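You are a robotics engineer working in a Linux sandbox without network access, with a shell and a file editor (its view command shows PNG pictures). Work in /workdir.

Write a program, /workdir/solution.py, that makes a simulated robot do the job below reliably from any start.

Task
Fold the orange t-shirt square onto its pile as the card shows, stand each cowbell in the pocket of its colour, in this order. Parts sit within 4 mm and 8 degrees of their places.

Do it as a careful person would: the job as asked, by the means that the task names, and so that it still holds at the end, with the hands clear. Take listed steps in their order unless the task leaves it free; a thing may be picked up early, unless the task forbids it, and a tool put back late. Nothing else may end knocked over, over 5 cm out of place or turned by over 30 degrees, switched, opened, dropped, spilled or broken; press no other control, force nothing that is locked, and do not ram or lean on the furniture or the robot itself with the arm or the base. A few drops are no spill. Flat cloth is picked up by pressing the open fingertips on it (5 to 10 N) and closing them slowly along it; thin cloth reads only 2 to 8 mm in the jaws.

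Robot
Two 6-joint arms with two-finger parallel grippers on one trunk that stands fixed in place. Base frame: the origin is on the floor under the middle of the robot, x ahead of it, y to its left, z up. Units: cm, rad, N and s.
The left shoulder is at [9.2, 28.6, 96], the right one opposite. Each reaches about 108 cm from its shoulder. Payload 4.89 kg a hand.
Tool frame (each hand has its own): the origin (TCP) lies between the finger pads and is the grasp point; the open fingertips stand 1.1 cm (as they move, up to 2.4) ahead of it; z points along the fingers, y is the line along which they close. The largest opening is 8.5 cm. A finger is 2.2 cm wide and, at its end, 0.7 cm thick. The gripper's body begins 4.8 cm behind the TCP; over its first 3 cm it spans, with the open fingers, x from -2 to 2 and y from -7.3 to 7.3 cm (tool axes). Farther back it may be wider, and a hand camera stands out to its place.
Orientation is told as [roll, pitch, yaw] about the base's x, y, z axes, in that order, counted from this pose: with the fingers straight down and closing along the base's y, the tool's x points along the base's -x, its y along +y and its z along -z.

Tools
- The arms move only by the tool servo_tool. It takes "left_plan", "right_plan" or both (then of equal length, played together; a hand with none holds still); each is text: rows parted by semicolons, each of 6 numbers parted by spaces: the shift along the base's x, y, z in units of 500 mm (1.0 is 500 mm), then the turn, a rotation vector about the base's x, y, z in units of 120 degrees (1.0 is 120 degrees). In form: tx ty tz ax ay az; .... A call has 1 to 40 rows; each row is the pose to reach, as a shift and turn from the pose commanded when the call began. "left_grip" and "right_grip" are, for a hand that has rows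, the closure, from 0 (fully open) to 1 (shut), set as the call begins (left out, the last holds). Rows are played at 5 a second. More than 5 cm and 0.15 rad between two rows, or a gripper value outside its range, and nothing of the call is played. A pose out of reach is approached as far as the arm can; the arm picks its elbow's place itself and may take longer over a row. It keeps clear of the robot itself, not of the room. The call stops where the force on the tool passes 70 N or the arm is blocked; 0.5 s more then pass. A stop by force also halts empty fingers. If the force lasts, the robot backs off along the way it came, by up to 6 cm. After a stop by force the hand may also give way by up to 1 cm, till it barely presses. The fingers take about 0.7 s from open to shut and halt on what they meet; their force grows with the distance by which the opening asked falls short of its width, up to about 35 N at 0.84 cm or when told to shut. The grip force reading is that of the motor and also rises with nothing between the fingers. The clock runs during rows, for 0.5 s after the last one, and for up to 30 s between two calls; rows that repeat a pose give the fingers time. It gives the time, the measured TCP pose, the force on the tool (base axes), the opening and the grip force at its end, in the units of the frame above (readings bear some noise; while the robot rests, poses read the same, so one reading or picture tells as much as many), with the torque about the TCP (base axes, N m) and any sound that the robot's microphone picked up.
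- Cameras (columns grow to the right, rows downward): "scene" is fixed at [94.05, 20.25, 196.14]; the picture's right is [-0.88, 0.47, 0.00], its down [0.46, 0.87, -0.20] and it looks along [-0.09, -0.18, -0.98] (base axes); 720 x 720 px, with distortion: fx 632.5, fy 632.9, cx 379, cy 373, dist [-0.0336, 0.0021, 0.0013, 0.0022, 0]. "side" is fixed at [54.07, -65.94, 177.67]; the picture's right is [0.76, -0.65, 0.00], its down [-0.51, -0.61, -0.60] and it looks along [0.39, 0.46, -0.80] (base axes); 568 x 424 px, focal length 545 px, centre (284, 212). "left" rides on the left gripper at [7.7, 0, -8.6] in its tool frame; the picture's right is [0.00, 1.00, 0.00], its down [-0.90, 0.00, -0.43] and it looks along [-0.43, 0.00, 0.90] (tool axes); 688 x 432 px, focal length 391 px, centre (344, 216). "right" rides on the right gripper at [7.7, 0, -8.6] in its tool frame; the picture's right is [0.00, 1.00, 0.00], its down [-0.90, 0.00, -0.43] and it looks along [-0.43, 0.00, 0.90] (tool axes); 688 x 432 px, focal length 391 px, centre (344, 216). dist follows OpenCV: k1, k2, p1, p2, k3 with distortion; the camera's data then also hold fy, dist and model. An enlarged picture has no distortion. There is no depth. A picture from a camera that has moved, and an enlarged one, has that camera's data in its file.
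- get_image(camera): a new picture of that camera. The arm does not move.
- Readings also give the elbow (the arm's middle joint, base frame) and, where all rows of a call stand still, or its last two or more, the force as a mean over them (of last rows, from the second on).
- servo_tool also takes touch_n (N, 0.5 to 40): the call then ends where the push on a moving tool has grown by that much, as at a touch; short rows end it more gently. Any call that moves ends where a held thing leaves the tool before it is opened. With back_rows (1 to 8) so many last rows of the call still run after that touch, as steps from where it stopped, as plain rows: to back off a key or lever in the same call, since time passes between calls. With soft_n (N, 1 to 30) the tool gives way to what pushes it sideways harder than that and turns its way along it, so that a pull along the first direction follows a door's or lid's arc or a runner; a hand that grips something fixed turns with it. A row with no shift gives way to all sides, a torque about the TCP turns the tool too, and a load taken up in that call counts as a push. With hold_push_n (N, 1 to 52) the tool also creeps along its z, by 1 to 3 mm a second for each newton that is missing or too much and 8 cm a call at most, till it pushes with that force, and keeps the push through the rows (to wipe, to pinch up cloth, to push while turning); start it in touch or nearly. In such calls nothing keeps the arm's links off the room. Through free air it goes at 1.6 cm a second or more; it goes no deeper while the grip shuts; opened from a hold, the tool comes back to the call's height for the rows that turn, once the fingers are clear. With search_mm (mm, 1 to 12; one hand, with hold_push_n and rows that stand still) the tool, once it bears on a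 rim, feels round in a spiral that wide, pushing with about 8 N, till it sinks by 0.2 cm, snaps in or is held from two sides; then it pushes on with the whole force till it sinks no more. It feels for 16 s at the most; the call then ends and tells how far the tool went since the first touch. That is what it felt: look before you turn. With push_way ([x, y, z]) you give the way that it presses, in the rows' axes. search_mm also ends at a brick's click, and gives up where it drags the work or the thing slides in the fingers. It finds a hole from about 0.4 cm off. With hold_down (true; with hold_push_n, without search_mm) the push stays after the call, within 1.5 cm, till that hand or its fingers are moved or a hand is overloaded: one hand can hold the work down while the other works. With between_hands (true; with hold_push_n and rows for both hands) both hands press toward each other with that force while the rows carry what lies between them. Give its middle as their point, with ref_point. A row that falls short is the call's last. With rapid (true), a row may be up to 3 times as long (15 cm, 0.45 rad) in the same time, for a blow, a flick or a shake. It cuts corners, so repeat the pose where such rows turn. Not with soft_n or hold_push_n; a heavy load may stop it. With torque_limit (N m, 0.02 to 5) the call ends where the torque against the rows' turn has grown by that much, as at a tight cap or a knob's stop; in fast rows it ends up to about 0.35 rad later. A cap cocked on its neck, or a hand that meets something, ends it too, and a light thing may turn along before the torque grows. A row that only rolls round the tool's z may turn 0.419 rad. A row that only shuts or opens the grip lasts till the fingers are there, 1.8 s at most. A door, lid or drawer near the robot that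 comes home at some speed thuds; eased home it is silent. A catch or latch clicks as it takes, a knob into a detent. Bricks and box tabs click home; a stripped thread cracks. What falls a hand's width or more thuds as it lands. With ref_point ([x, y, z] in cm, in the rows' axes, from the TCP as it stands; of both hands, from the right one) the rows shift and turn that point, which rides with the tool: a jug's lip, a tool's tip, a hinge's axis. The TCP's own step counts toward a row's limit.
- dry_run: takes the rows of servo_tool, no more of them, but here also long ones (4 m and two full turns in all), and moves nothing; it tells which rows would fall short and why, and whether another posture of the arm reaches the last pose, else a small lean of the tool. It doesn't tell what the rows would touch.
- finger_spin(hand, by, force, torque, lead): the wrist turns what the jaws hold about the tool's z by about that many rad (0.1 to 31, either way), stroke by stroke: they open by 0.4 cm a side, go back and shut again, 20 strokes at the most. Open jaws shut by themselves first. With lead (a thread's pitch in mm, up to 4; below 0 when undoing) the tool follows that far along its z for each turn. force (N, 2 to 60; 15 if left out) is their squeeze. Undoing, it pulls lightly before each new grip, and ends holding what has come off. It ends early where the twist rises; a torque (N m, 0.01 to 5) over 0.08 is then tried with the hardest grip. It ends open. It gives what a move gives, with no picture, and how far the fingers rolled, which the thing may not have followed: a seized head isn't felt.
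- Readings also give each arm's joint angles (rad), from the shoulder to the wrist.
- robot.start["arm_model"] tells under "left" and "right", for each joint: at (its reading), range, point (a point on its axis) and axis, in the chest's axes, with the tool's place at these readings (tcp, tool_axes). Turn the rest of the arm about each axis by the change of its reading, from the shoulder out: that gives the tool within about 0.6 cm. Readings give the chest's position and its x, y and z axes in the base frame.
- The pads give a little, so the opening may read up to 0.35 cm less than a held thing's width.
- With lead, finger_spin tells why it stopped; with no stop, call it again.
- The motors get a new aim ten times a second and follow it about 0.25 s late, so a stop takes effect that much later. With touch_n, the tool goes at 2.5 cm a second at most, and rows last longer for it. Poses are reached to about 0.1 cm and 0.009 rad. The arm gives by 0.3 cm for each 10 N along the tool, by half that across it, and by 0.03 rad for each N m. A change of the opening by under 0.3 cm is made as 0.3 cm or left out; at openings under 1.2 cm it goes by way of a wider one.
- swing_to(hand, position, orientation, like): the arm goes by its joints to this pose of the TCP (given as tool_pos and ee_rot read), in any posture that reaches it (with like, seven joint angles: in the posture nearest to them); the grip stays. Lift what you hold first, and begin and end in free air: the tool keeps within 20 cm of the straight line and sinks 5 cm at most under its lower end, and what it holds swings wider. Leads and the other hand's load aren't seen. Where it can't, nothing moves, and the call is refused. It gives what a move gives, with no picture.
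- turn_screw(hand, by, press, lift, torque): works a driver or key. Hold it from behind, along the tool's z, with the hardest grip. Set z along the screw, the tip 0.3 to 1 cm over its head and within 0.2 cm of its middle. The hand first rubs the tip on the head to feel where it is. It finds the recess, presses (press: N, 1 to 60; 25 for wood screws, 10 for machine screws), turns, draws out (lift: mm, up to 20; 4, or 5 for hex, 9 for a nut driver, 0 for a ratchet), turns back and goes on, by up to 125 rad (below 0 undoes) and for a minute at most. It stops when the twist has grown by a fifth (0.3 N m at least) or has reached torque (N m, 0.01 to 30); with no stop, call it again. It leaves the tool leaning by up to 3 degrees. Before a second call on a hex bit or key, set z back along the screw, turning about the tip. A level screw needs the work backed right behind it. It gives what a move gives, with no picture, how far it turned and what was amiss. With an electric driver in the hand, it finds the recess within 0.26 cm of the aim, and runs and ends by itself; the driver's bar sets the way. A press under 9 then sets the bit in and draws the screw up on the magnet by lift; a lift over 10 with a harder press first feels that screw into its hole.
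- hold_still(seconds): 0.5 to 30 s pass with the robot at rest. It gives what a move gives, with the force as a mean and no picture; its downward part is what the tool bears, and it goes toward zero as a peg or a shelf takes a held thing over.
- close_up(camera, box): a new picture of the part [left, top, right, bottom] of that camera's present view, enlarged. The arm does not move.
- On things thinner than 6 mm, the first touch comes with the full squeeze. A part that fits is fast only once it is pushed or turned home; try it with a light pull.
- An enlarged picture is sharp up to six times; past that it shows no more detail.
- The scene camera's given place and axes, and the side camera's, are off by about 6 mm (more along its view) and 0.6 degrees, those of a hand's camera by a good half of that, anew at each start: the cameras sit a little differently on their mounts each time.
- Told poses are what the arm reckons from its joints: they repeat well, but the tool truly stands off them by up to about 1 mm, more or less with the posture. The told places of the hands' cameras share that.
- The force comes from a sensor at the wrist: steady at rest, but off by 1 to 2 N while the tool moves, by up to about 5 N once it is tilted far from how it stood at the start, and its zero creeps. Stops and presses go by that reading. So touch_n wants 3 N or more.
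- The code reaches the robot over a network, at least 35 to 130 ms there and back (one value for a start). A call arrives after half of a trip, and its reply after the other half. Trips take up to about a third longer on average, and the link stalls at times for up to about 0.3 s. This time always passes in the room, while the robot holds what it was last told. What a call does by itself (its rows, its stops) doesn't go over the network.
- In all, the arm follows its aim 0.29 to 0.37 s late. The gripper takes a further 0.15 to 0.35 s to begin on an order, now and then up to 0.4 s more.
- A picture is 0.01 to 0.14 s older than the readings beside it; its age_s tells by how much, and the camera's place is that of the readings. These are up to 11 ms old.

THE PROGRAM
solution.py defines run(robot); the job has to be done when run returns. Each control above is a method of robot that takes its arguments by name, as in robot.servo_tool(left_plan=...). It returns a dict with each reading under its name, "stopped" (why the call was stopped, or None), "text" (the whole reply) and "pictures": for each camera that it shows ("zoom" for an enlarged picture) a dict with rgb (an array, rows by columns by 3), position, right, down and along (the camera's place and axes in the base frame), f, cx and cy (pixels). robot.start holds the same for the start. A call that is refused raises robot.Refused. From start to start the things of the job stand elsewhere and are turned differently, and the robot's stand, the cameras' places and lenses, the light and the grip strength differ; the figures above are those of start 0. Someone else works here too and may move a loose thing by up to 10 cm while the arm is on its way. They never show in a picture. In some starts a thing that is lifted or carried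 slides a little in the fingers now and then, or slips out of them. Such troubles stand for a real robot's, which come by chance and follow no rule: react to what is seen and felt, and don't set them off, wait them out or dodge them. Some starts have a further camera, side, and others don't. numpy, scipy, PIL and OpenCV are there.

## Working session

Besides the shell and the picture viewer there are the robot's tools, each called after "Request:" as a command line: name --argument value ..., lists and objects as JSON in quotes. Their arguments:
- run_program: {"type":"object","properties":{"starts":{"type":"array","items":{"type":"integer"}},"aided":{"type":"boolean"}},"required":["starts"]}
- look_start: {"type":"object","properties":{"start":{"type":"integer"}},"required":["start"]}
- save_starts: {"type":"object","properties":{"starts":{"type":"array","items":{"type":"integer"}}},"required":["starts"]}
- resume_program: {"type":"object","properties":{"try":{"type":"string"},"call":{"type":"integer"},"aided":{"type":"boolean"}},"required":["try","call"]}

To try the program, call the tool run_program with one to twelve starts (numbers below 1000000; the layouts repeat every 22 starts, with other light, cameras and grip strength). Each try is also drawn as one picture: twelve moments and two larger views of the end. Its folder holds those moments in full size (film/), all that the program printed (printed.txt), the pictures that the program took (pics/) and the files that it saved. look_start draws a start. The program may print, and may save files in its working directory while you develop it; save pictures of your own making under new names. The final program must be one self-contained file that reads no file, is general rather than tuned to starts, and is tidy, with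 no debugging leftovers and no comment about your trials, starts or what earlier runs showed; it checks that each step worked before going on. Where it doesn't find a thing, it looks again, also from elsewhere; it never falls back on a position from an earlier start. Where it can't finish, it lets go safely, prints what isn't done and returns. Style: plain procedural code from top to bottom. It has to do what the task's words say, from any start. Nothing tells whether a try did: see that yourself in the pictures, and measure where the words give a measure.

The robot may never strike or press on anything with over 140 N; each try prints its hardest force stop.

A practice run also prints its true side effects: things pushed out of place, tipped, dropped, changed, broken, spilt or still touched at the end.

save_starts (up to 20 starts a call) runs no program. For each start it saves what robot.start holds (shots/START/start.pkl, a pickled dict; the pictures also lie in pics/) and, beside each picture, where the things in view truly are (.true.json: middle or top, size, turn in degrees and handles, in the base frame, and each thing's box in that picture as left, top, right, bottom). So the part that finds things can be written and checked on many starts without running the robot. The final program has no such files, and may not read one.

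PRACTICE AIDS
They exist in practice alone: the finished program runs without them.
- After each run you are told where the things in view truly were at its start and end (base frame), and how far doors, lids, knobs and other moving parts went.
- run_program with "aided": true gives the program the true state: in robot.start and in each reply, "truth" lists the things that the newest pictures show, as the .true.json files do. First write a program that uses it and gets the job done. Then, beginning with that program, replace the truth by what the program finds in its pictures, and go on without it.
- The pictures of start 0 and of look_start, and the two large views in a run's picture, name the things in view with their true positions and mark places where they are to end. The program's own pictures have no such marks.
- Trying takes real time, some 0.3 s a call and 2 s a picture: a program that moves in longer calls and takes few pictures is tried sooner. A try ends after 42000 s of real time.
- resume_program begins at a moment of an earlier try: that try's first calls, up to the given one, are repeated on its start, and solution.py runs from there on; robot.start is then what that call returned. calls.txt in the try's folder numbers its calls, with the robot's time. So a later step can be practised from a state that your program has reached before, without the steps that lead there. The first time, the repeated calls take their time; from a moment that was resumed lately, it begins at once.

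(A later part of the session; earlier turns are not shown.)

```bash
cd /workdir && sed -n '/^def pick_bell/,$p' src/d_things.py
```

```text
def pick_bell(colour, goals):
    """Looks at a bell from just above and takes it. Returns the plan for it, or None if it isn't in the hand.

    A bell that has gone astray may lean or lie askew; it is then taken as it was seen from two sides.
    """
    hand, grasp, width, _ = plan_carry(colour, goals)
    travel({hand: backed(grasp, 8)}, {hand: OPEN})
    shot, old = take(hand), state["bells"][colour]
    score, pose = fit_bell(shot, bell_place(old), 3.0, floor_of(old), rest_of(old))
    if score > 0.36 and rest_of(pose) == rest_of(old):
        state["bells"][colour] = pose
    elif colour not in state["astray"]:
        return None
    plan = plan_carry(colour, goals)
    if plan is None:
        return None
    hand, grasp, width, goal = plan
    if angle_between(grasp, state["aim"][hand]) > 17 or hand != shot["camera"]:
        travel({hand: backed(grasp, 8)})
    move(hand, [backed(grasp, 6)], widths={hand: width + 1.6}, hold=2)
    if move(hand, [grasp], step=0.5, hold=1, touch_n=6):
        set_fingers({hand: 0.0}, 4)
        if width - 1.4 < opening(hand) < width + 0.2:
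            state["aim"][hand] = measured(hand)
            return hand, measured(hand), width, goal
    let_go_of_bell(hand, width)
    return None


def let_go_of_bell(hand, width):
    set_fingers({hand: width + 1.1}, 3)
    move(hand, [backed(state["aim"][hand], 5), raised(backed(state["aim"][hand], 5))], step=3)


def low_route(colour, start, end):
    """Places from start to end and the heights for a bell there: of a few routes over the table, the lowest.

    The hand clears the things beside the route, and the bell those under it, even if it slides down to its loop.
    """
    points = obstacles(colour)
    offsets = [np.zeros(2)] + [7 * heading(state["board"][1] + turn) for turn in range(0, 360, 90)]
    routes = []
    for out, back in itertools.product(offsets, offsets):
        places = pieces(np.insert([start, start + out, end + back, end], 2, 0, 1), length=1.8)[:, 1, :2]
        gaps = np.linalg.norm(places[:, None] - points[:, :2], axis=-1)
        heights = np.pad(np.max(np.where(gaps < 3.5, points[:, 2] + 3.0, points[:, 2] * (gaps < 11) - 3.5), 1).clip(1.7), 1, "edge")
        heights = np.max([heights[:-2], heights[1:-1], heights[2:]], 0)
        routes.append((np.sum(heights ** 2 + 60 * ~on_table(places, 2.5)), places, heights))
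    return min(routes, key=lambda route: route[0])[1:]


def carry_way(hand, colour, grasp, goal):
    """The hand's poses that lift a bell, turn it early and take it to just above its goal; it has never far to fall."""
    pose = state["bells"][colour]
    places, heights = low_route(colour, bell_place(pose), bell_place(goal))
    first, last = unrolled(hand, grasp), unrolled(hand, carried(grasp, pose, goal))
    shares = np.minimum(1, np.arange(len(places) + 1) / max(1, len(places) - 4))
    way = []
    for place, height, share in zip([bell_place(pose), *places], [heights[0], *heights], shares):
        holder = rolled(first + (last - first) * share)
        bell = carried(pose, grasp, holder)
        lowest = bell[0][2] + (np.vstack([BELL_BODY, BELL_LOOP]) @ bell[1][2]).min()
        way.append(shifted(holder, np.append(place - bell_place(bell), height - lowest)))
    return way


def lower_bell(hand, pose, depth=0.7):
    """Lowers the held bell till it touches, to this depth below the pose at most. Returns how far above the pose it stops."""
    if move(hand, [shifted(pose, UP * 1.2)] * 2, step=0.5, touch_n=6):
        move(hand, [shifted(pose, -UP * depth)], step=0.2, touch_n=4)
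    return measured(hand)[0][2] - pose[0][2]


def held_bell(shot, hand, expected):
    """The pose of the bell in the hand, which may have slid or swung between the pads, or None if it isn't seen there."""
    position, turn = measured(hand)
    shifts = (grid(1.2, 0.05)[:, [0, 2, 1]] * (1, 1, 1.15) + (0, 0, 0.6)) @ turn.T
    best = (0.3, None)
    for swing in range(-30, 31, 2):
        swung = Rotation.from_rotvec(turn[:, 1] * np.radians(swing)).as_matrix()
        pose = carried(expected, (position, turn), (position, swung @ turn))
        scores = edge_match(shot, bell_outline(shot, pose), shifts) - 0.15 * np.abs(shifts @ turn[:, 0]) - 0.002 * abs(swing)
        if scores.max() > best[0]:
            best = scores.max(), shifted(pose, shifts[scores.argmax()])
    return best[1]


def carry_bell(colour, goals, into_pocket=False):
    """Takes a bell to the first of the goals that it can get to. Tells whether it was set down there."""
    plan = pick_bell(colour, goals)
    state["carries"][colour] += 1
    state["seated"].discard(colour)
    state["astray"].add(colour)
    if plan is None:
        return False
    hand, grasp, width, goal = plan
    pose, grip = state["bells"][colour], opening(hand)
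    way = carry_way(hand, colour, grasp, goal)
    arrived = move(hand, way, step=2.5, hold=1) and opening(hand) > grip - 0.3
    if arrived and not into_pocket:
        done = abs(lower_bell(hand, carried(grasp, pose, goal), 2.5)) < 0.6
    else:
        done = arrived and seat_held_bell(hand, colour, carried(pose, grasp, measured(hand)), goal)
        passed = np.argmin([np.linalg.norm(station[0] - state["aim"][hand][0]) for station in way])
        if not done and opening(hand) > 0.2:
            if move(hand, [shifted(station, UP * 2) for station in [state["aim"][hand], *way[passed::-1]]], step=2.5):
                lower_bell(hand, grasp, 2.5)
    if done:
        state["astray"].remove(colour)
        state["bells"][colour] = goal
    let_go_of_bell(hand, width)
    return done


def seat_held_bell(hand, colour, expected, goal):
    """Measures the held bell and the board in one picture, then feels the bell into its pocket."""
    shot, grip = take(hand), opening(hand)
    board, held = fit_board(shot, state["board"], 0.8), held_bell(shot, hand, expected)
    if board is None or held is None:
        return False
    note_board(shot, board)
    yaw = state["board"][1] + 180 * (goal[1][:2, 0] @ heading(state["board"][1]) < 0)
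    goal = pocket_pose(colour)[0], about_z(yaw)
    state["aim"][hand] = measured(hand)
    there = carried(measured(hand), held, goal)
    for offset in sorted(grid(0.5, 0.25), key=np.linalg.norm)[:13]:
        gap = lower_bell(hand, shifted(there, goal[1] @ offset))
        if not -0.55 < gap < 1.0 or opening(hand) < grip - 0.3:
            return False
        if gap < 0.25:
            return True
        move(hand, [shifted(state["aim"][hand], UP * 0.7)])
    return False


def gap_to(areas, places):
    return np.min([to_rectangle(places, *area) for area in areas], axis=0)


def free_spots(colour, keep_off, near):
    """Places to set a bell down outside some areas: those near a place and with room round them first."""
    places = grid(28.5, 1.5)[:, :2] + (31.5, -29.5)
    points = obstacles(colour)
    room = np.min(np.linalg.norm(places[:, None] - points[points[:, 2] < 2, :2], axis=-1), 1)
    reach = np.min([np.linalg.norm(places - state["shoulder"][hand][:2], axis=1) for hand in HANDS], 0)
    good = on_table(places, 3.0) & (room > 3.2) & (gap_to([(*state["board"], BOARD_HALF), *keep_off], places) > 3.2)
    cost = np.linalg.norm(places - near, axis=1) + 3 * np.maximum(0, 7 - room) + 2 * np.maximum(0, np.abs(reach - 70) - 16)
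    return places[good][np.argsort(cost[good])][:40]


def set_aside(colour, keep_off, near=None):
    """Stands a bell on a free spot, or turns a lying one so that it can be stood up next. Tells whether there is a way to."""
    pose, points = state["bells"][colour], obstacles(colour)
    spots = free_spots(colour, keep_off, bell_place(pose) if near is None else near)
    yaw = bearing(pose[1][:, 2 * (rest_of(pose) == 2)])
    turns = (0, 30, -30, 60, -60, 90, -90, 120, -120, 150, -150, 180)
    goals = [bell_pose(spot, yaw + turn) for spot in spots for turn in turns]
    if not stands(pose) and not plan_carry(colour, goals):
        inward = bearing(state["shoulder"][nearer_hand(bell_place(pose))][:2] - bell_place(pose))
        goals = [bell_pose(spot, inward + turn, 0.0, rest_of(pose)) for spot in spots[::2] for turn in turns[:5]]
        goals = [goal for goal in goals if any(
            grasp[1][:, 2] @ goal[1][:, 2] < -0.5 and reaches(hand, backed(grasp, 8), 3) and has_room(hand, grasp, OPEN, points)
            for hand, grasp, _ in bell_grasps(goal))]
    if not plan_carry(colour, goals):
        return False
    carry_bell(colour, goals)
    return True


def free_bell(colour, keep_off, near=None):
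    """Sets a bell aside, or else a neighbour that hems it in, or else drags it into the open. Tells whether any of that can be done."""
    pose = state["bells"][colour]
    gaps = {other: np.linalg.norm(bell_place(there) - bell_place(pose)) for other, there in state["bells"].items() if other != colour}
    around = bell_place(pose), 0.0, np.full(2, 7.0)
    return (set_aside(colour, keep_off, near)
            or any(set_aside(other, [*keep_off, around]) for other in sorted(gaps, key=gaps.get) if gaps[other] < 8)
            or not stands(pose) and floor_of(pose) < 1 and drag_bell(colour))


def drag_bell(colour):
    """Presses shut fingertips on a lying bell and draws it away from what hems it in. Tells whether there is room for that."""
    pose, points = state["bells"][colour], obstacles(colour)
    place = bell_place(pose) - 0.7 * pose[1][:2, 2]
    spots = [spot for spot in free_spots(colour, [], place) if np.linalg.norm(spot - place) > 3.5]
    presses = [(hand, within_reach(hand, tips_at(place, pose[0][2] + 2.2, grip_turn(yaw)))) for hand in HANDS for yaw in range(0, 360, 30)]
    presses = [(hand, press) for hand, press in presses if has_room(hand, press, 0.0, points, 0.5)]
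    if not spots or not presses or state["carries"][colour] >= MOST_CARRIES:
        return False
    state["carries"][colour] += 1
    state["astray"].add(colour)
    spot = max(spots, key=lambda spot: min(3.0, to_segment(points[:, :2], place + 1.5 * unit(spot - place), spot).min()))
    hand, press = min(presses, key=lambda way: awkwardness(*way) + lean_of(way[1][1]) / 5)
    travel({hand: shifted(press, UP * 5)}, {hand: 0.0}, hold=3)
    if not move(hand, [press, shifted(press, -UP * 2)], step=0.5, touch_n=4):
        here = state["aim"][hand]
        move(hand, [here] * 3 + [shifted(here, np.append(spot - place, 0))], step=1, hold_push_n=4, push_way=[0, 0, -1])
    move(hand, [raised(state["aim"][hand])], step=2)
    return True


# ---------------------------------------------------------------- sliding the board

def board_way(start, end):
    return [(start[0] + (end[0] - start[0]) * share, start[1] + (end[1] - start[1]) * share) for share in np.linspace(0, 1, 9)]


def swept(start, end, offset):
    """The areas that the board, and a hand that holds it this far from its middle, pass over."""
    way = board_way(start, end)
    return ([(*board, BOARD_HALF) for board in way]
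            + [(middle + offset * heading(yaw + 90), yaw, np.array([6.6, 1.5])) for middle, yaw in way])


def plan_slide(goal):
    """The hand, the offset of its grasp and its poses for sliding the board to a goal: past the fewest bells."""
    bells = np.array([bell_place(pose) for pose in state["bells"].values()])
    plans = []
    for offset in (0, 2.7, -2.7, 5.4, -5.4, 8.1, -8.1, 10.8, -10.8):
        hits = np.sum(gap_to(swept(state["board"], goal, offset), bells) < 2.4)
        for hand, side, lean in ((hand, side, lean) for hand in HANDS for side in (90, -90) for lean in (0, 18, 32)):
            poses = [tips_at(middle + offset * heading(yaw + 90), 0.5 + 0.018 * lean, grip_turn(yaw + side, lean), 6.6)
                     for middle, yaw in board_way(state["board"], goal)]
            if all(reaches(hand, pose) and over_table(pose, OPEN - 0.5) > 0.15 for pose in poses[::4]):
                cost = 10 * hits + abs(offset) / 3 + lean / 6 + max(awkwardness(hand, pose) for pose in poses[::4])
                plans.append((cost, hand, offset, poses))
    return min(plans, key=lambda plan: plan[0])[1:] if plans else None


def slide_board(goal):
    """Looks at the board from just above, takes it across its width and slides it along the table."""
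    hand, _, poses = plan_slide(goal)
    travel({hand: backed(poses[0], 14)}, {hand: OPEN})
    shot = take(hand)
    board = fit_board(shot, state["board"], 1.0)
    if board is None:
        return
    note_board(shot, board)
    hand, _, poses = plan_slide(goal)
    travel({hand: backed(poses[0], 7)}, {hand: OPEN - 0.5})
    if move(hand, poses[:1], step=0.5, touch_n=6):
        set_fingers({hand: 6.0}, 3)
        if opening(hand) > 6.15:
            move(hand, poses, step=1.5, hold=1)
    set_fingers({hand: OPEN - 0.5}, 3)
    move(hand, [backed(state["aim"][hand], 7)])


def board_refuge(areas):
    """The place outside some areas to which the board is slid with the least ado."""
    middle, yaw = state["board"]
    shifts = grid(40, 1.0)[:, :2]
    shifts = shifts[on_table(middle + shifts, 4.0) & (middle[1] + shifts[:, 1] > -46)]
    bells = np.array([bell_place(pose) for pose in state["bells"].values()])
    staying = bells[gap_to(areas, bells) > 3.0]
    reach = np.min([np.linalg.norm(middle + shifts - state["shoulder"][hand][:2], axis=1) for hand in HANDS], 0)
    choices = []
    for turn in range(-90, 91, 10):
        rim = pieces(box(middle, yaw + turn, BOARD_HALF, 0), True, 2.0)[:, 0, :2] + shifts[:, None]
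        overhang = np.maximum(rim[..., 1].max(1), -3 * rim[..., 0].min(1)).clip(0)
        hits = np.zeros((len(shifts), len(staying)), bool)
        for share in np.linspace(0, 1, 6):
            hits |= to_rectangle(staying - share * shifts[:, None], middle, yaw + share * turn, BOARD_HALF) < 2.4
        cost = np.linalg.norm(shifts, axis=1) + abs(turn) / 4 + 8 * hits.sum(1) + 1.5 * overhang + 2 * (reach - 88).clip(0)
        cost[(gap_to(areas, rim).min(1) < 0.7) | (overhang > 2.0)] = np.inf
        choices += [(cost[index], middle + shifts[index], yaw + turn) for index in np.argsort(cost)[:40:13] if np.isfinite(cost[index])]
    for _, *goal in sorted(choices, key=lambda choice: choice[0]):
        if plan_slide(goal) is not None:
            return goal
    raise Trouble("there is no room on the table to fold the shirt")


def arrange(goal_of_board, keep_off):
    """Slides the board to where the function goal_of_board says, and takes the bells out of its way and the areas."""
    for _ in range(16):
        goal, areas = goal_of_board(), []
        if goal is not None:
            plan = plan_slide(goal)
            if plan is None:
                raise Trouble("the board is out of reach")
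            areas = swept(state["board"], goal, plan[1])
        blocking = [colour for colour, pose in state["bells"].items()
                    if areas and gap_to(areas, bell_place(pose)) < 2.4 or keep_off and gap_to(keep_off, bell_place(pose)) < 2.6]
        if blocking:
            if not any(free_bell(colour, areas + keep_off) for colour in blocking):
                raise Trouble("a cowbell is in the way and cannot be moved")
        elif goal is not None:
            slide_board(goal)
        else:
            return
        survey()
    raise Trouble("the board and the cowbells don't get to their places")


def clear_areas(areas):
    def refuge():
        inside = gap_to(areas, slab(*state["board"], BOARD_HALF, 0)[:, :2]).min() < -0.3
        return board_refuge(areas) if inside else None

    arrange(refuge, areas)


def put_board_back(slack=1.5):
    """Looks the things over, and slides the board to where it stood at first if it is off by more than the slack."""
    def home():
        middle, yaw = state["board's home"]
        astray = np.linalg.norm(middle - state["board"][0]) > slack or abs(yaw - state["board"][1]) > 5 * slack
        return (middle, yaw) if astray else None

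    survey()
    arrange(home, [])


# ---------------------------------------------------------------- the bells into their pockets

def check_pockets():
    """Looks at the board from close by. Tells whether all bells stand in their pockets, and notes those that don't."""
    middle, yaw = state["board"]
    outward = bearing(middle - state["shoulder"][nearer_hand(middle)][:2])
    shot = look(middle, 34, 12, outward + wrap(yaw - outward, 180))
    board = fit_board(shot, state["board"], 1.0)
    if board is None:
        return False
    note_board(shot, board)
    for colour in COLOURS:
        goal = pocket_pose(colour)
        score, pose = fit_bell(shot, bell_place(goal), 1.0, POCKET_FLOOR)
        off, turned = np.linalg.norm(pose[0] - goal[0]), abs(wrap(bearing(pose[1][:, 0]) - board[1], 180))
        if score < 0.35 or not stands(pose) or off > 0.4 or turned > 9 or not shows_bell(shot, pose, colour):
            state["seated"].remove(colour)
            state["astray"].add(colour)
    return len(state["seated"]) == len(COLOURS)


def pocket_goals(colour):
    pocket = pocket_pose(colour)
    return [pocket, (pocket[0], about_z(180) @ pocket[1])]


def advance_bells():
    """Stands a fallen bell up, or else seats one, or else moves one that can't be seated from where it is. Tells whether it tried any."""
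    waiting = sorted(set(state["bells"]) - state["seated"], key=lambda colour: (colour not in state["astray"], COLOURS.index(colour)))
    upright = [colour for colour in waiting if stands(state["bells"][colour])]
    if any(free_bell(colour, [], state["board"][0]) for colour in waiting if colour not in upright):
        return True
    for colour in upright:
        if plan_carry(colour, pocket_goals(colour)):
            if carry_bell(colour, pocket_goals(colour), into_pocket=True):
                state["seated"].add(colour)
            return True
    return any(free_bell(colour, [], state["board"][0]) for colour in upright)


def seat_bells():
    idle = 0
    while idle < 2:
        idle += not advance_bells()
        if len(state["seated"]) == len(COLOURS) and check_pockets():
            return
        put_board_back(4.0)
    raise Trouble("these cowbells cannot be found, taken or seated: " + ", ".join(sorted(set(COLOURS) - state["seated"])))
```

```bash
cd /workdir && for k in 1726:silver 1752:red 1734:gold; do echo == $k; grep -E "^(CARRIED|PICK|HELD|EXAMINED|CHECK|LOWER)" runs/023_start${k%:*}/log.txt | awk -v c=${k#*:} '/^PICK/{on=($2==c)} on' | cut -c1-190 | awk '/^LOWER/{printf "%s ",$2; next}{print}'; done
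```

```text
== 1726:silver
PICK silver ('left', 0, 2.5, [21.0, -16.0])
0.02 CARRIED silver True {}
PICK silver ('left', 0, 2.5, [30.9, -31.2])
HELD silver fit-exp [-0.0, -0.0, -0.03] swing 0.0 true-exp [-0.01, 0.02, -0.06] tilt 0 true-fit [-0.01, 0.02, -0.03] board true-fit [0.01, -0.17, 0.0]
0.63 0.63 0.63 0.62 0.62 0.62 0.61 0.62 0.61 0.64 0.62 0.62 0.63 -0.02 CARRIED silver False {'into_pocket': True}
EXAMINED silver [21.08, -15.9] rest 0 floor 0.0 true [21.06, -15.97, 2.9] 18.0 0
PICK silver ('left', 0, 2.5, [30.8, -31.2])
HELD silver fit-exp [-0.0, -0.0, -0.03] swing -0.0 true-exp [-0.03, 0.05, -0.07] tilt 0 true-fit [-0.03, 0.05, -0.04] board true-fit [-0.01, -0.18, 0.0]
0.01 CARRIED silver True {'into_pocket': True}
== 1752:red
PICK red ('left', 0, 2.5, [42.0, -44.5])
0.03 CARRIED red True {}
PICK red ('left', 0, 2.5, [15.8, -20.5])
HELD red fit-exp [-0.05, -0.0, 0.03] swing 0.0 true-exp [-0.08, 0.08, -0.05] tilt 0 true-fit [-0.03, 0.08, -0.07] board true-fit [-0.14, 0.3, 0.0]
0.53 0.53 0.54 0.53 0.53 0.54 0.54 0.55 0.53 0.53 0.52 0.53 0.54 -0.01 CARRIED red False {'into_pocket': True}
EXAMINED red [42.05, -44.6] rest 0 floor 0.0 true [42.12, -44.47, 2.9] -204.25 0
PICK red ('left', 0, 2.5, [15.7, -20.5])
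HELD red fit-exp [-0.0, 0.0, -0.03] swing -0.0 true-exp [-0.02, -0.01, -0.08] tilt 0 true-fit [-0.02, -0.01, -0.05] board true-fit [-0.17, 0.28, 0.0]
0.01 CARRIED red True {'into_pocket': True}
== 1734:gold
PICK gold ('left', 14, 2.5, [38.3, -9.0])
HELD gold fit-exp [-0.74, -0.0, 0.56] swing -2.0 true-exp [-0.04, 0.18, -0.06] tilt 0 true-fit [0.6, 0.18, -0.6] board true-fit [-0.03, 0.02, 0.01]
0.18 CARRIED gold True {'into_pocket': True}
PICK gold ('left', 14, 2.5, [38.2, -8.9])
HELD gold fit-exp [0.7, 0.0, -0.49] swing 10.0 true-exp [0.08, -0.01, -0.13] tilt 12 true-fit [-0.14, -0.01, 0.19] board true-fit [-0.05, -0.03, 0.01]
0.27 0.82 0.86 0.26 0.86 0.86 0.83 0.86 0.84 0.85 0.84 0.78 0.83 -0.01 CARRIED gold False {'into_pocket': True}
EXAMINED gold [38.24, -8.98] rest 0 floor 2.1 true [38.1, -8.95, 5.0] -23.0 11
PICK gold ('left', 14, 2.5, [38.2, -9.0])
HELD gold fit-exp [0.73, 0.0, -0.37] swing 12.0 true-exp [0.16, -0.09, -0.08] tilt 11 true-fit [0.0, -0.09, 0.08] board true-fit [-0.08, 0.02, 0.02]
0.14 CARRIED gold True {'into_pocket': True}
CHECK True ['blue', 'gold', 'green', 'red', 'silver']
```

```bash
cd /workdir && for k in 1726:silver 1752:red; do echo == $k; awk -v c=${k#*:} '/^PICK/{on=($2==c)} on' runs/023_start${k%:*}/log.txt | grep -E 'carry_bell|seat_held|^HELD|^LOWER|^PICK' | grep -vE 'travel<|let_go' | sed -E 's/ real=[0-9]+//; s/STOP stopped in row/STOP/' | cut -c1-170 | awk 'NR<=22 || /HELD|PICK/ {print; p=NR} NR>22 && NR<=p+4 && !/HELD|PICK/ {print}' | head -36; done
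```

```text
== 1726:silver
PICK silver ('left', 0, 2.5, [21.0, -16.0])
026 carry_bell<set_aside<free_bell t=63.8   | l [21.0, -16.0, 4.0] F[0.2, -0.4, -0.1] w2.38 g43
027 lower_bell<carry_bell<set_aside t=65.2   | l [21.0, -16.0, 2.9] F[0.1, -0.1, 0.0] w2.38 g42
028 lower_bell<carry_bell<set_aside t=67.7 STOP 9 (left hand): the force on the too  | l [21.0, -16.0, 1.7] F[0.3, -0.1, 1.0] w2.38 g43
LOWER 0.02
037 pick_bell<carry_bell<set_aside t=84.9   | l [15.1, -38.4, 7.8] F[0.6, 0.2, 1.2] w4.09 g0
038 pick_bell<carry_bell<set_aside t=88.2   | l [15.1, -38.4, 1.9] F[0.4, -0.1, 0.4] w4.09 g0
039 set_fingers<pick_bell<carry_bell t=90.2   | l [15.1, -38.4, 1.7] F[0.1, -0.1, 0.9] w2.38 g43
PICK silver ('left', 0, 2.5, [30.9, -31.2])
167 carry_bell<advance_bells<seat_bells t=422.8   | l [30.8, -31.2, 7.0] F[0.5, 1.2, 0.1] w2.38 g43
HELD silver fit-exp [-0.0, -0.0, -0.03] swing 0.0 true-exp [-0.01, 0.02, -0.06] tilt 0 true-fit [-0.01, 0.02, -0.03] board true-fit [0.01, -0.17, 0.0]
169 lower_bell<seat_held_bell<carry_bell t=425.2   | l [30.8, -31.2, 4.7] F[0.0, 1.0, -0.3] w2.38 g43
170 lower_bell<seat_held_bell<carry_bell t=427.1 STOP 6 (left hand): the force on the too  | l [30.8, -31.2, 4.1] F[-0.2, 0.6, 0.6] w2.38 g42
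LOWER 0.63
171 seat_held_bell<carry_bell<advance_bells t=428.0   | l [30.9, -31.3, 4.8] F[-0.7, 1.2, -0.3] w2.38 g42
172 lower_bell<seat_held_bell<carry_bell t=429.1   | l [30.9, -31.5, 4.6] F[-1.2, 1.1, -0.4] w2.38 g43
173 lower_bell<seat_held_bell<carry_bell t=430.9 STOP 6 (left hand): the force on the too  | l [31.0, -31.5, 4.1] F[-0.2, 0.3, 0.6] w2.38 g43
LOWER 0.63
174 seat_held_bell<carry_bell<advance_bells t=431.8   | l [31.0, -31.5, 4.8] F[-0.4, 1.0, -0.2] w2.38 g43
175 lower_bell<seat_held_bell<carry_bell t=432.9   | l [30.6, -31.5, 4.6] F[-0.2, 0.8, 0.1] w2.38 g43
176 lower_bell<seat_held_bell<carry_bell t=434.6 STOP 6 (left hand): the force on the too  | l [30.6, -31.5, 4.1] F[-0.3, 0.9, 0.9] w2.38 g43
LOWER 0.63
177 seat_held_bell<carry_bell<advance_bells t=435.5   | l [30.6, -31.4, 4.8] F[0.0, 0.5, -0.4] w2.38 g42
178 lower_bell<seat_held_bell<carry_bell t=436.8   | l [31.0, -31.2, 4.6] F[0.1, 1.2, -0.3] w2.38 g42
179 lower_bell<seat_held_bell<carry_bell t=438.6 STOP 6 (left hand): the force on the too  | l [31.0, -31.1, 4.1] F[0.1, 0.8, 1.8] w2.38 g43
LOWER 0.62
PICK silver ('left', 0, 2.5, [30.8, -31.2])
226 carry_bell<advance_bells<seat_bells t=517.8   | l [30.8, -31.2, 7.2] F[0.4, 0.8, -0.6] w2.38 g43
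HELD silver fit-exp [-0.0, -0.0, -0.03] swing -0.0 true-exp [-0.03, 0.05, -0.07] tilt 0 true-fit [-0.03, 0.05, -0.04] board true-fit [-0.01, -0.18, 0.0]
228 lower_bell<seat_held_bell<carry_bell t=520.2   | l [30.8, -31.2, 4.7] F[-0.3, 1.1, 0.3] w2.38 g43
229 lower_bell<seat_held_bell<carry_bell t=522.5 STOP 9 (left hand): the force on the too  | l [30.8, -31.3, 3.5] F[-0.2, 1.1, 1.2] w2.38 g43
LOWER 0.01
239 pick_bell<carry_bell<advance_bells t=541.0   | l [15.9, -6.0, 7.7] F[-0.3, 1.4, 0.7] w4.12 g0
== 1752:red
PICK red ('left', 0, 2.5, [42.0, -44.5])
036 carry_bell<set_aside<free_bell t=91.9   | l [42.0, -44.4, 3.4] F[0.0, -0.5, -0.1] w2.35 g30
037 lower_bell<carry_bell<set_aside t=93.3   | l [42.0, -44.4, 2.8] F[0.5, 0.2, -0.5] w2.35 g31
038 lower_bell<carry_bell<set_aside t=95.6 STOP 9 (left hand): the force on the too  | l [42.1, -44.5, 1.7] F[0.7, 0.0, 1.0] w2.35 g30
LOWER 0.03
047 pick_bell<carry_bell<set_aside t=116.1   | l [20.4, -42.9, 7.8] F[-0.4, 0.6, 0.1] w4.09 g0
048 pick_bell<carry_bell<set_aside t=119.5   | l [20.4, -42.9, 1.9] F[0.1, 0.2, 0.2] w4.03 g0
049 set_fingers<pick_bell<carry_bell t=121.6   | l [20.4, -42.9, 1.7] F[0.0, 0.3, 0.3] w2.35 g31
PICK red ('left', 0, 2.5, [15.8, -20.5])
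211 carry_bell<advance_bells<seat_bells t=572.9   | l [15.8, -20.4, 7.1] F[-0.6, 0.6, -0.4] w2.35 g31
HELD red fit-exp [-0.05, -0.0, 0.03] swing 0.0 true-exp [-0.08, 0.08, -0.05] tilt 0 true-fit [-0.03, 0.08, -0.07] board true-fit [-0.14, 0.3, 0.0]
213 lower_bell<seat_held_bell<carry_bell t=575.6   | l [15.7, -20.2, 4.8] F[-0.5, 0.2, -0.6] w2.35 g30
214 lower_bell<seat_held_bell<carry_bell t=577.5 STOP 6 (left hand): the force on the too  | l [15.7, -20.3, 4.1] F[0.7, -0.2, -0.8] w2.35 g31
LOWER 0.53
215 seat_held_bell<carry_bell<advance_bells t=578.4   | l [15.7, -20.3, 4.8] F[-0.8, 0.1, -0.9] w2.35 g31
216 lower_bell<seat_held_bell<carry_bell t=579.6   | l [15.8, -20.0, 4.8] F[-0.6, 0.2, -0.4] w2.35 g32
217 lower_bell<seat_held_bell<carry_bell t=581.3 STOP 6 (left hand): the force on the too  | l [15.8, -20.0, 4.1] F[-0.8, 0.2, 0.4] w2.35 g31
LOWER 0.53
218 seat_held_bell<carry_bell<advance_bells t=582.3   | l [15.8, -20.0, 4.8] F[-0.9, -0.1, -1.0] w2.35 g31
219 lower_bell<seat_held_bell<carry_bell t=583.4   | l [16.0, -20.2, 4.8] F[-0.4, -0.2, -0.6] w2.35 g31
220 lower_bell<seat_held_bell<carry_bell t=585.3 STOP 6 (left hand): the force on the too  | l [16.0, -20.2, 4.1] F[-0.4, 0.5, 0.3] w2.35 g31
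LOWER 0.54
221 seat_held_bell<carry_bell<advance_bells t=586.2   | l [16.0, -20.2, 4.8] F[-0.3, 0.3, -0.8] w2.35 g31
222 lower_bell<seat_held_bell<carry_bell t=587.4   | l [15.5, -20.2, 4.8] F[-0.2, 0.4, -0.4] w2.35 g31
223 lower_bell<seat_held_bell<carry_bell t=589.2 STOP 6 (left hand): the force on the too  | l [15.5, -20.2, 4.1] F[-0.5, 0.2, 1.5] w2.35 g31
LOWER 0.53
PICK red ('left', 0, 2.5, [15.7, -20.5])
272 carry_bell<advance_bells<seat_bells t=681.3   | l [15.8, -20.4, 7.1] F[-0.3, 0.4, -0.5] w2.35 g30
HELD red fit-exp [-0.0, 0.0, -0.03] swing -0.0 true-exp [-0.02, -0.01, -0.08] tilt 0 true-fit [-0.02, -0.01, -0.05] board true-fit [-0.17, 0.28, 0.0]
274 lower_bell<seat_held_bell<carry_bell t=684.0   | l [15.8, -20.3, 4.7] F[-0.8, 0.1, -0.1] w2.35 g31
275 lower_bell<seat_held_bell<carry_bell t=686.3 STOP 9 (left hand): the force on the too  | l [15.8, -20.3, 3.5] F[-0.2, -0.2, -0.1] w2.35 g31
LOWER 0.01
282 pick_bell<carry_bell<advance_bells t=700.2   | l [7.0, -16.3, 7.4] F[-0.9, 0.3, -0.9] w4.12 g0
```

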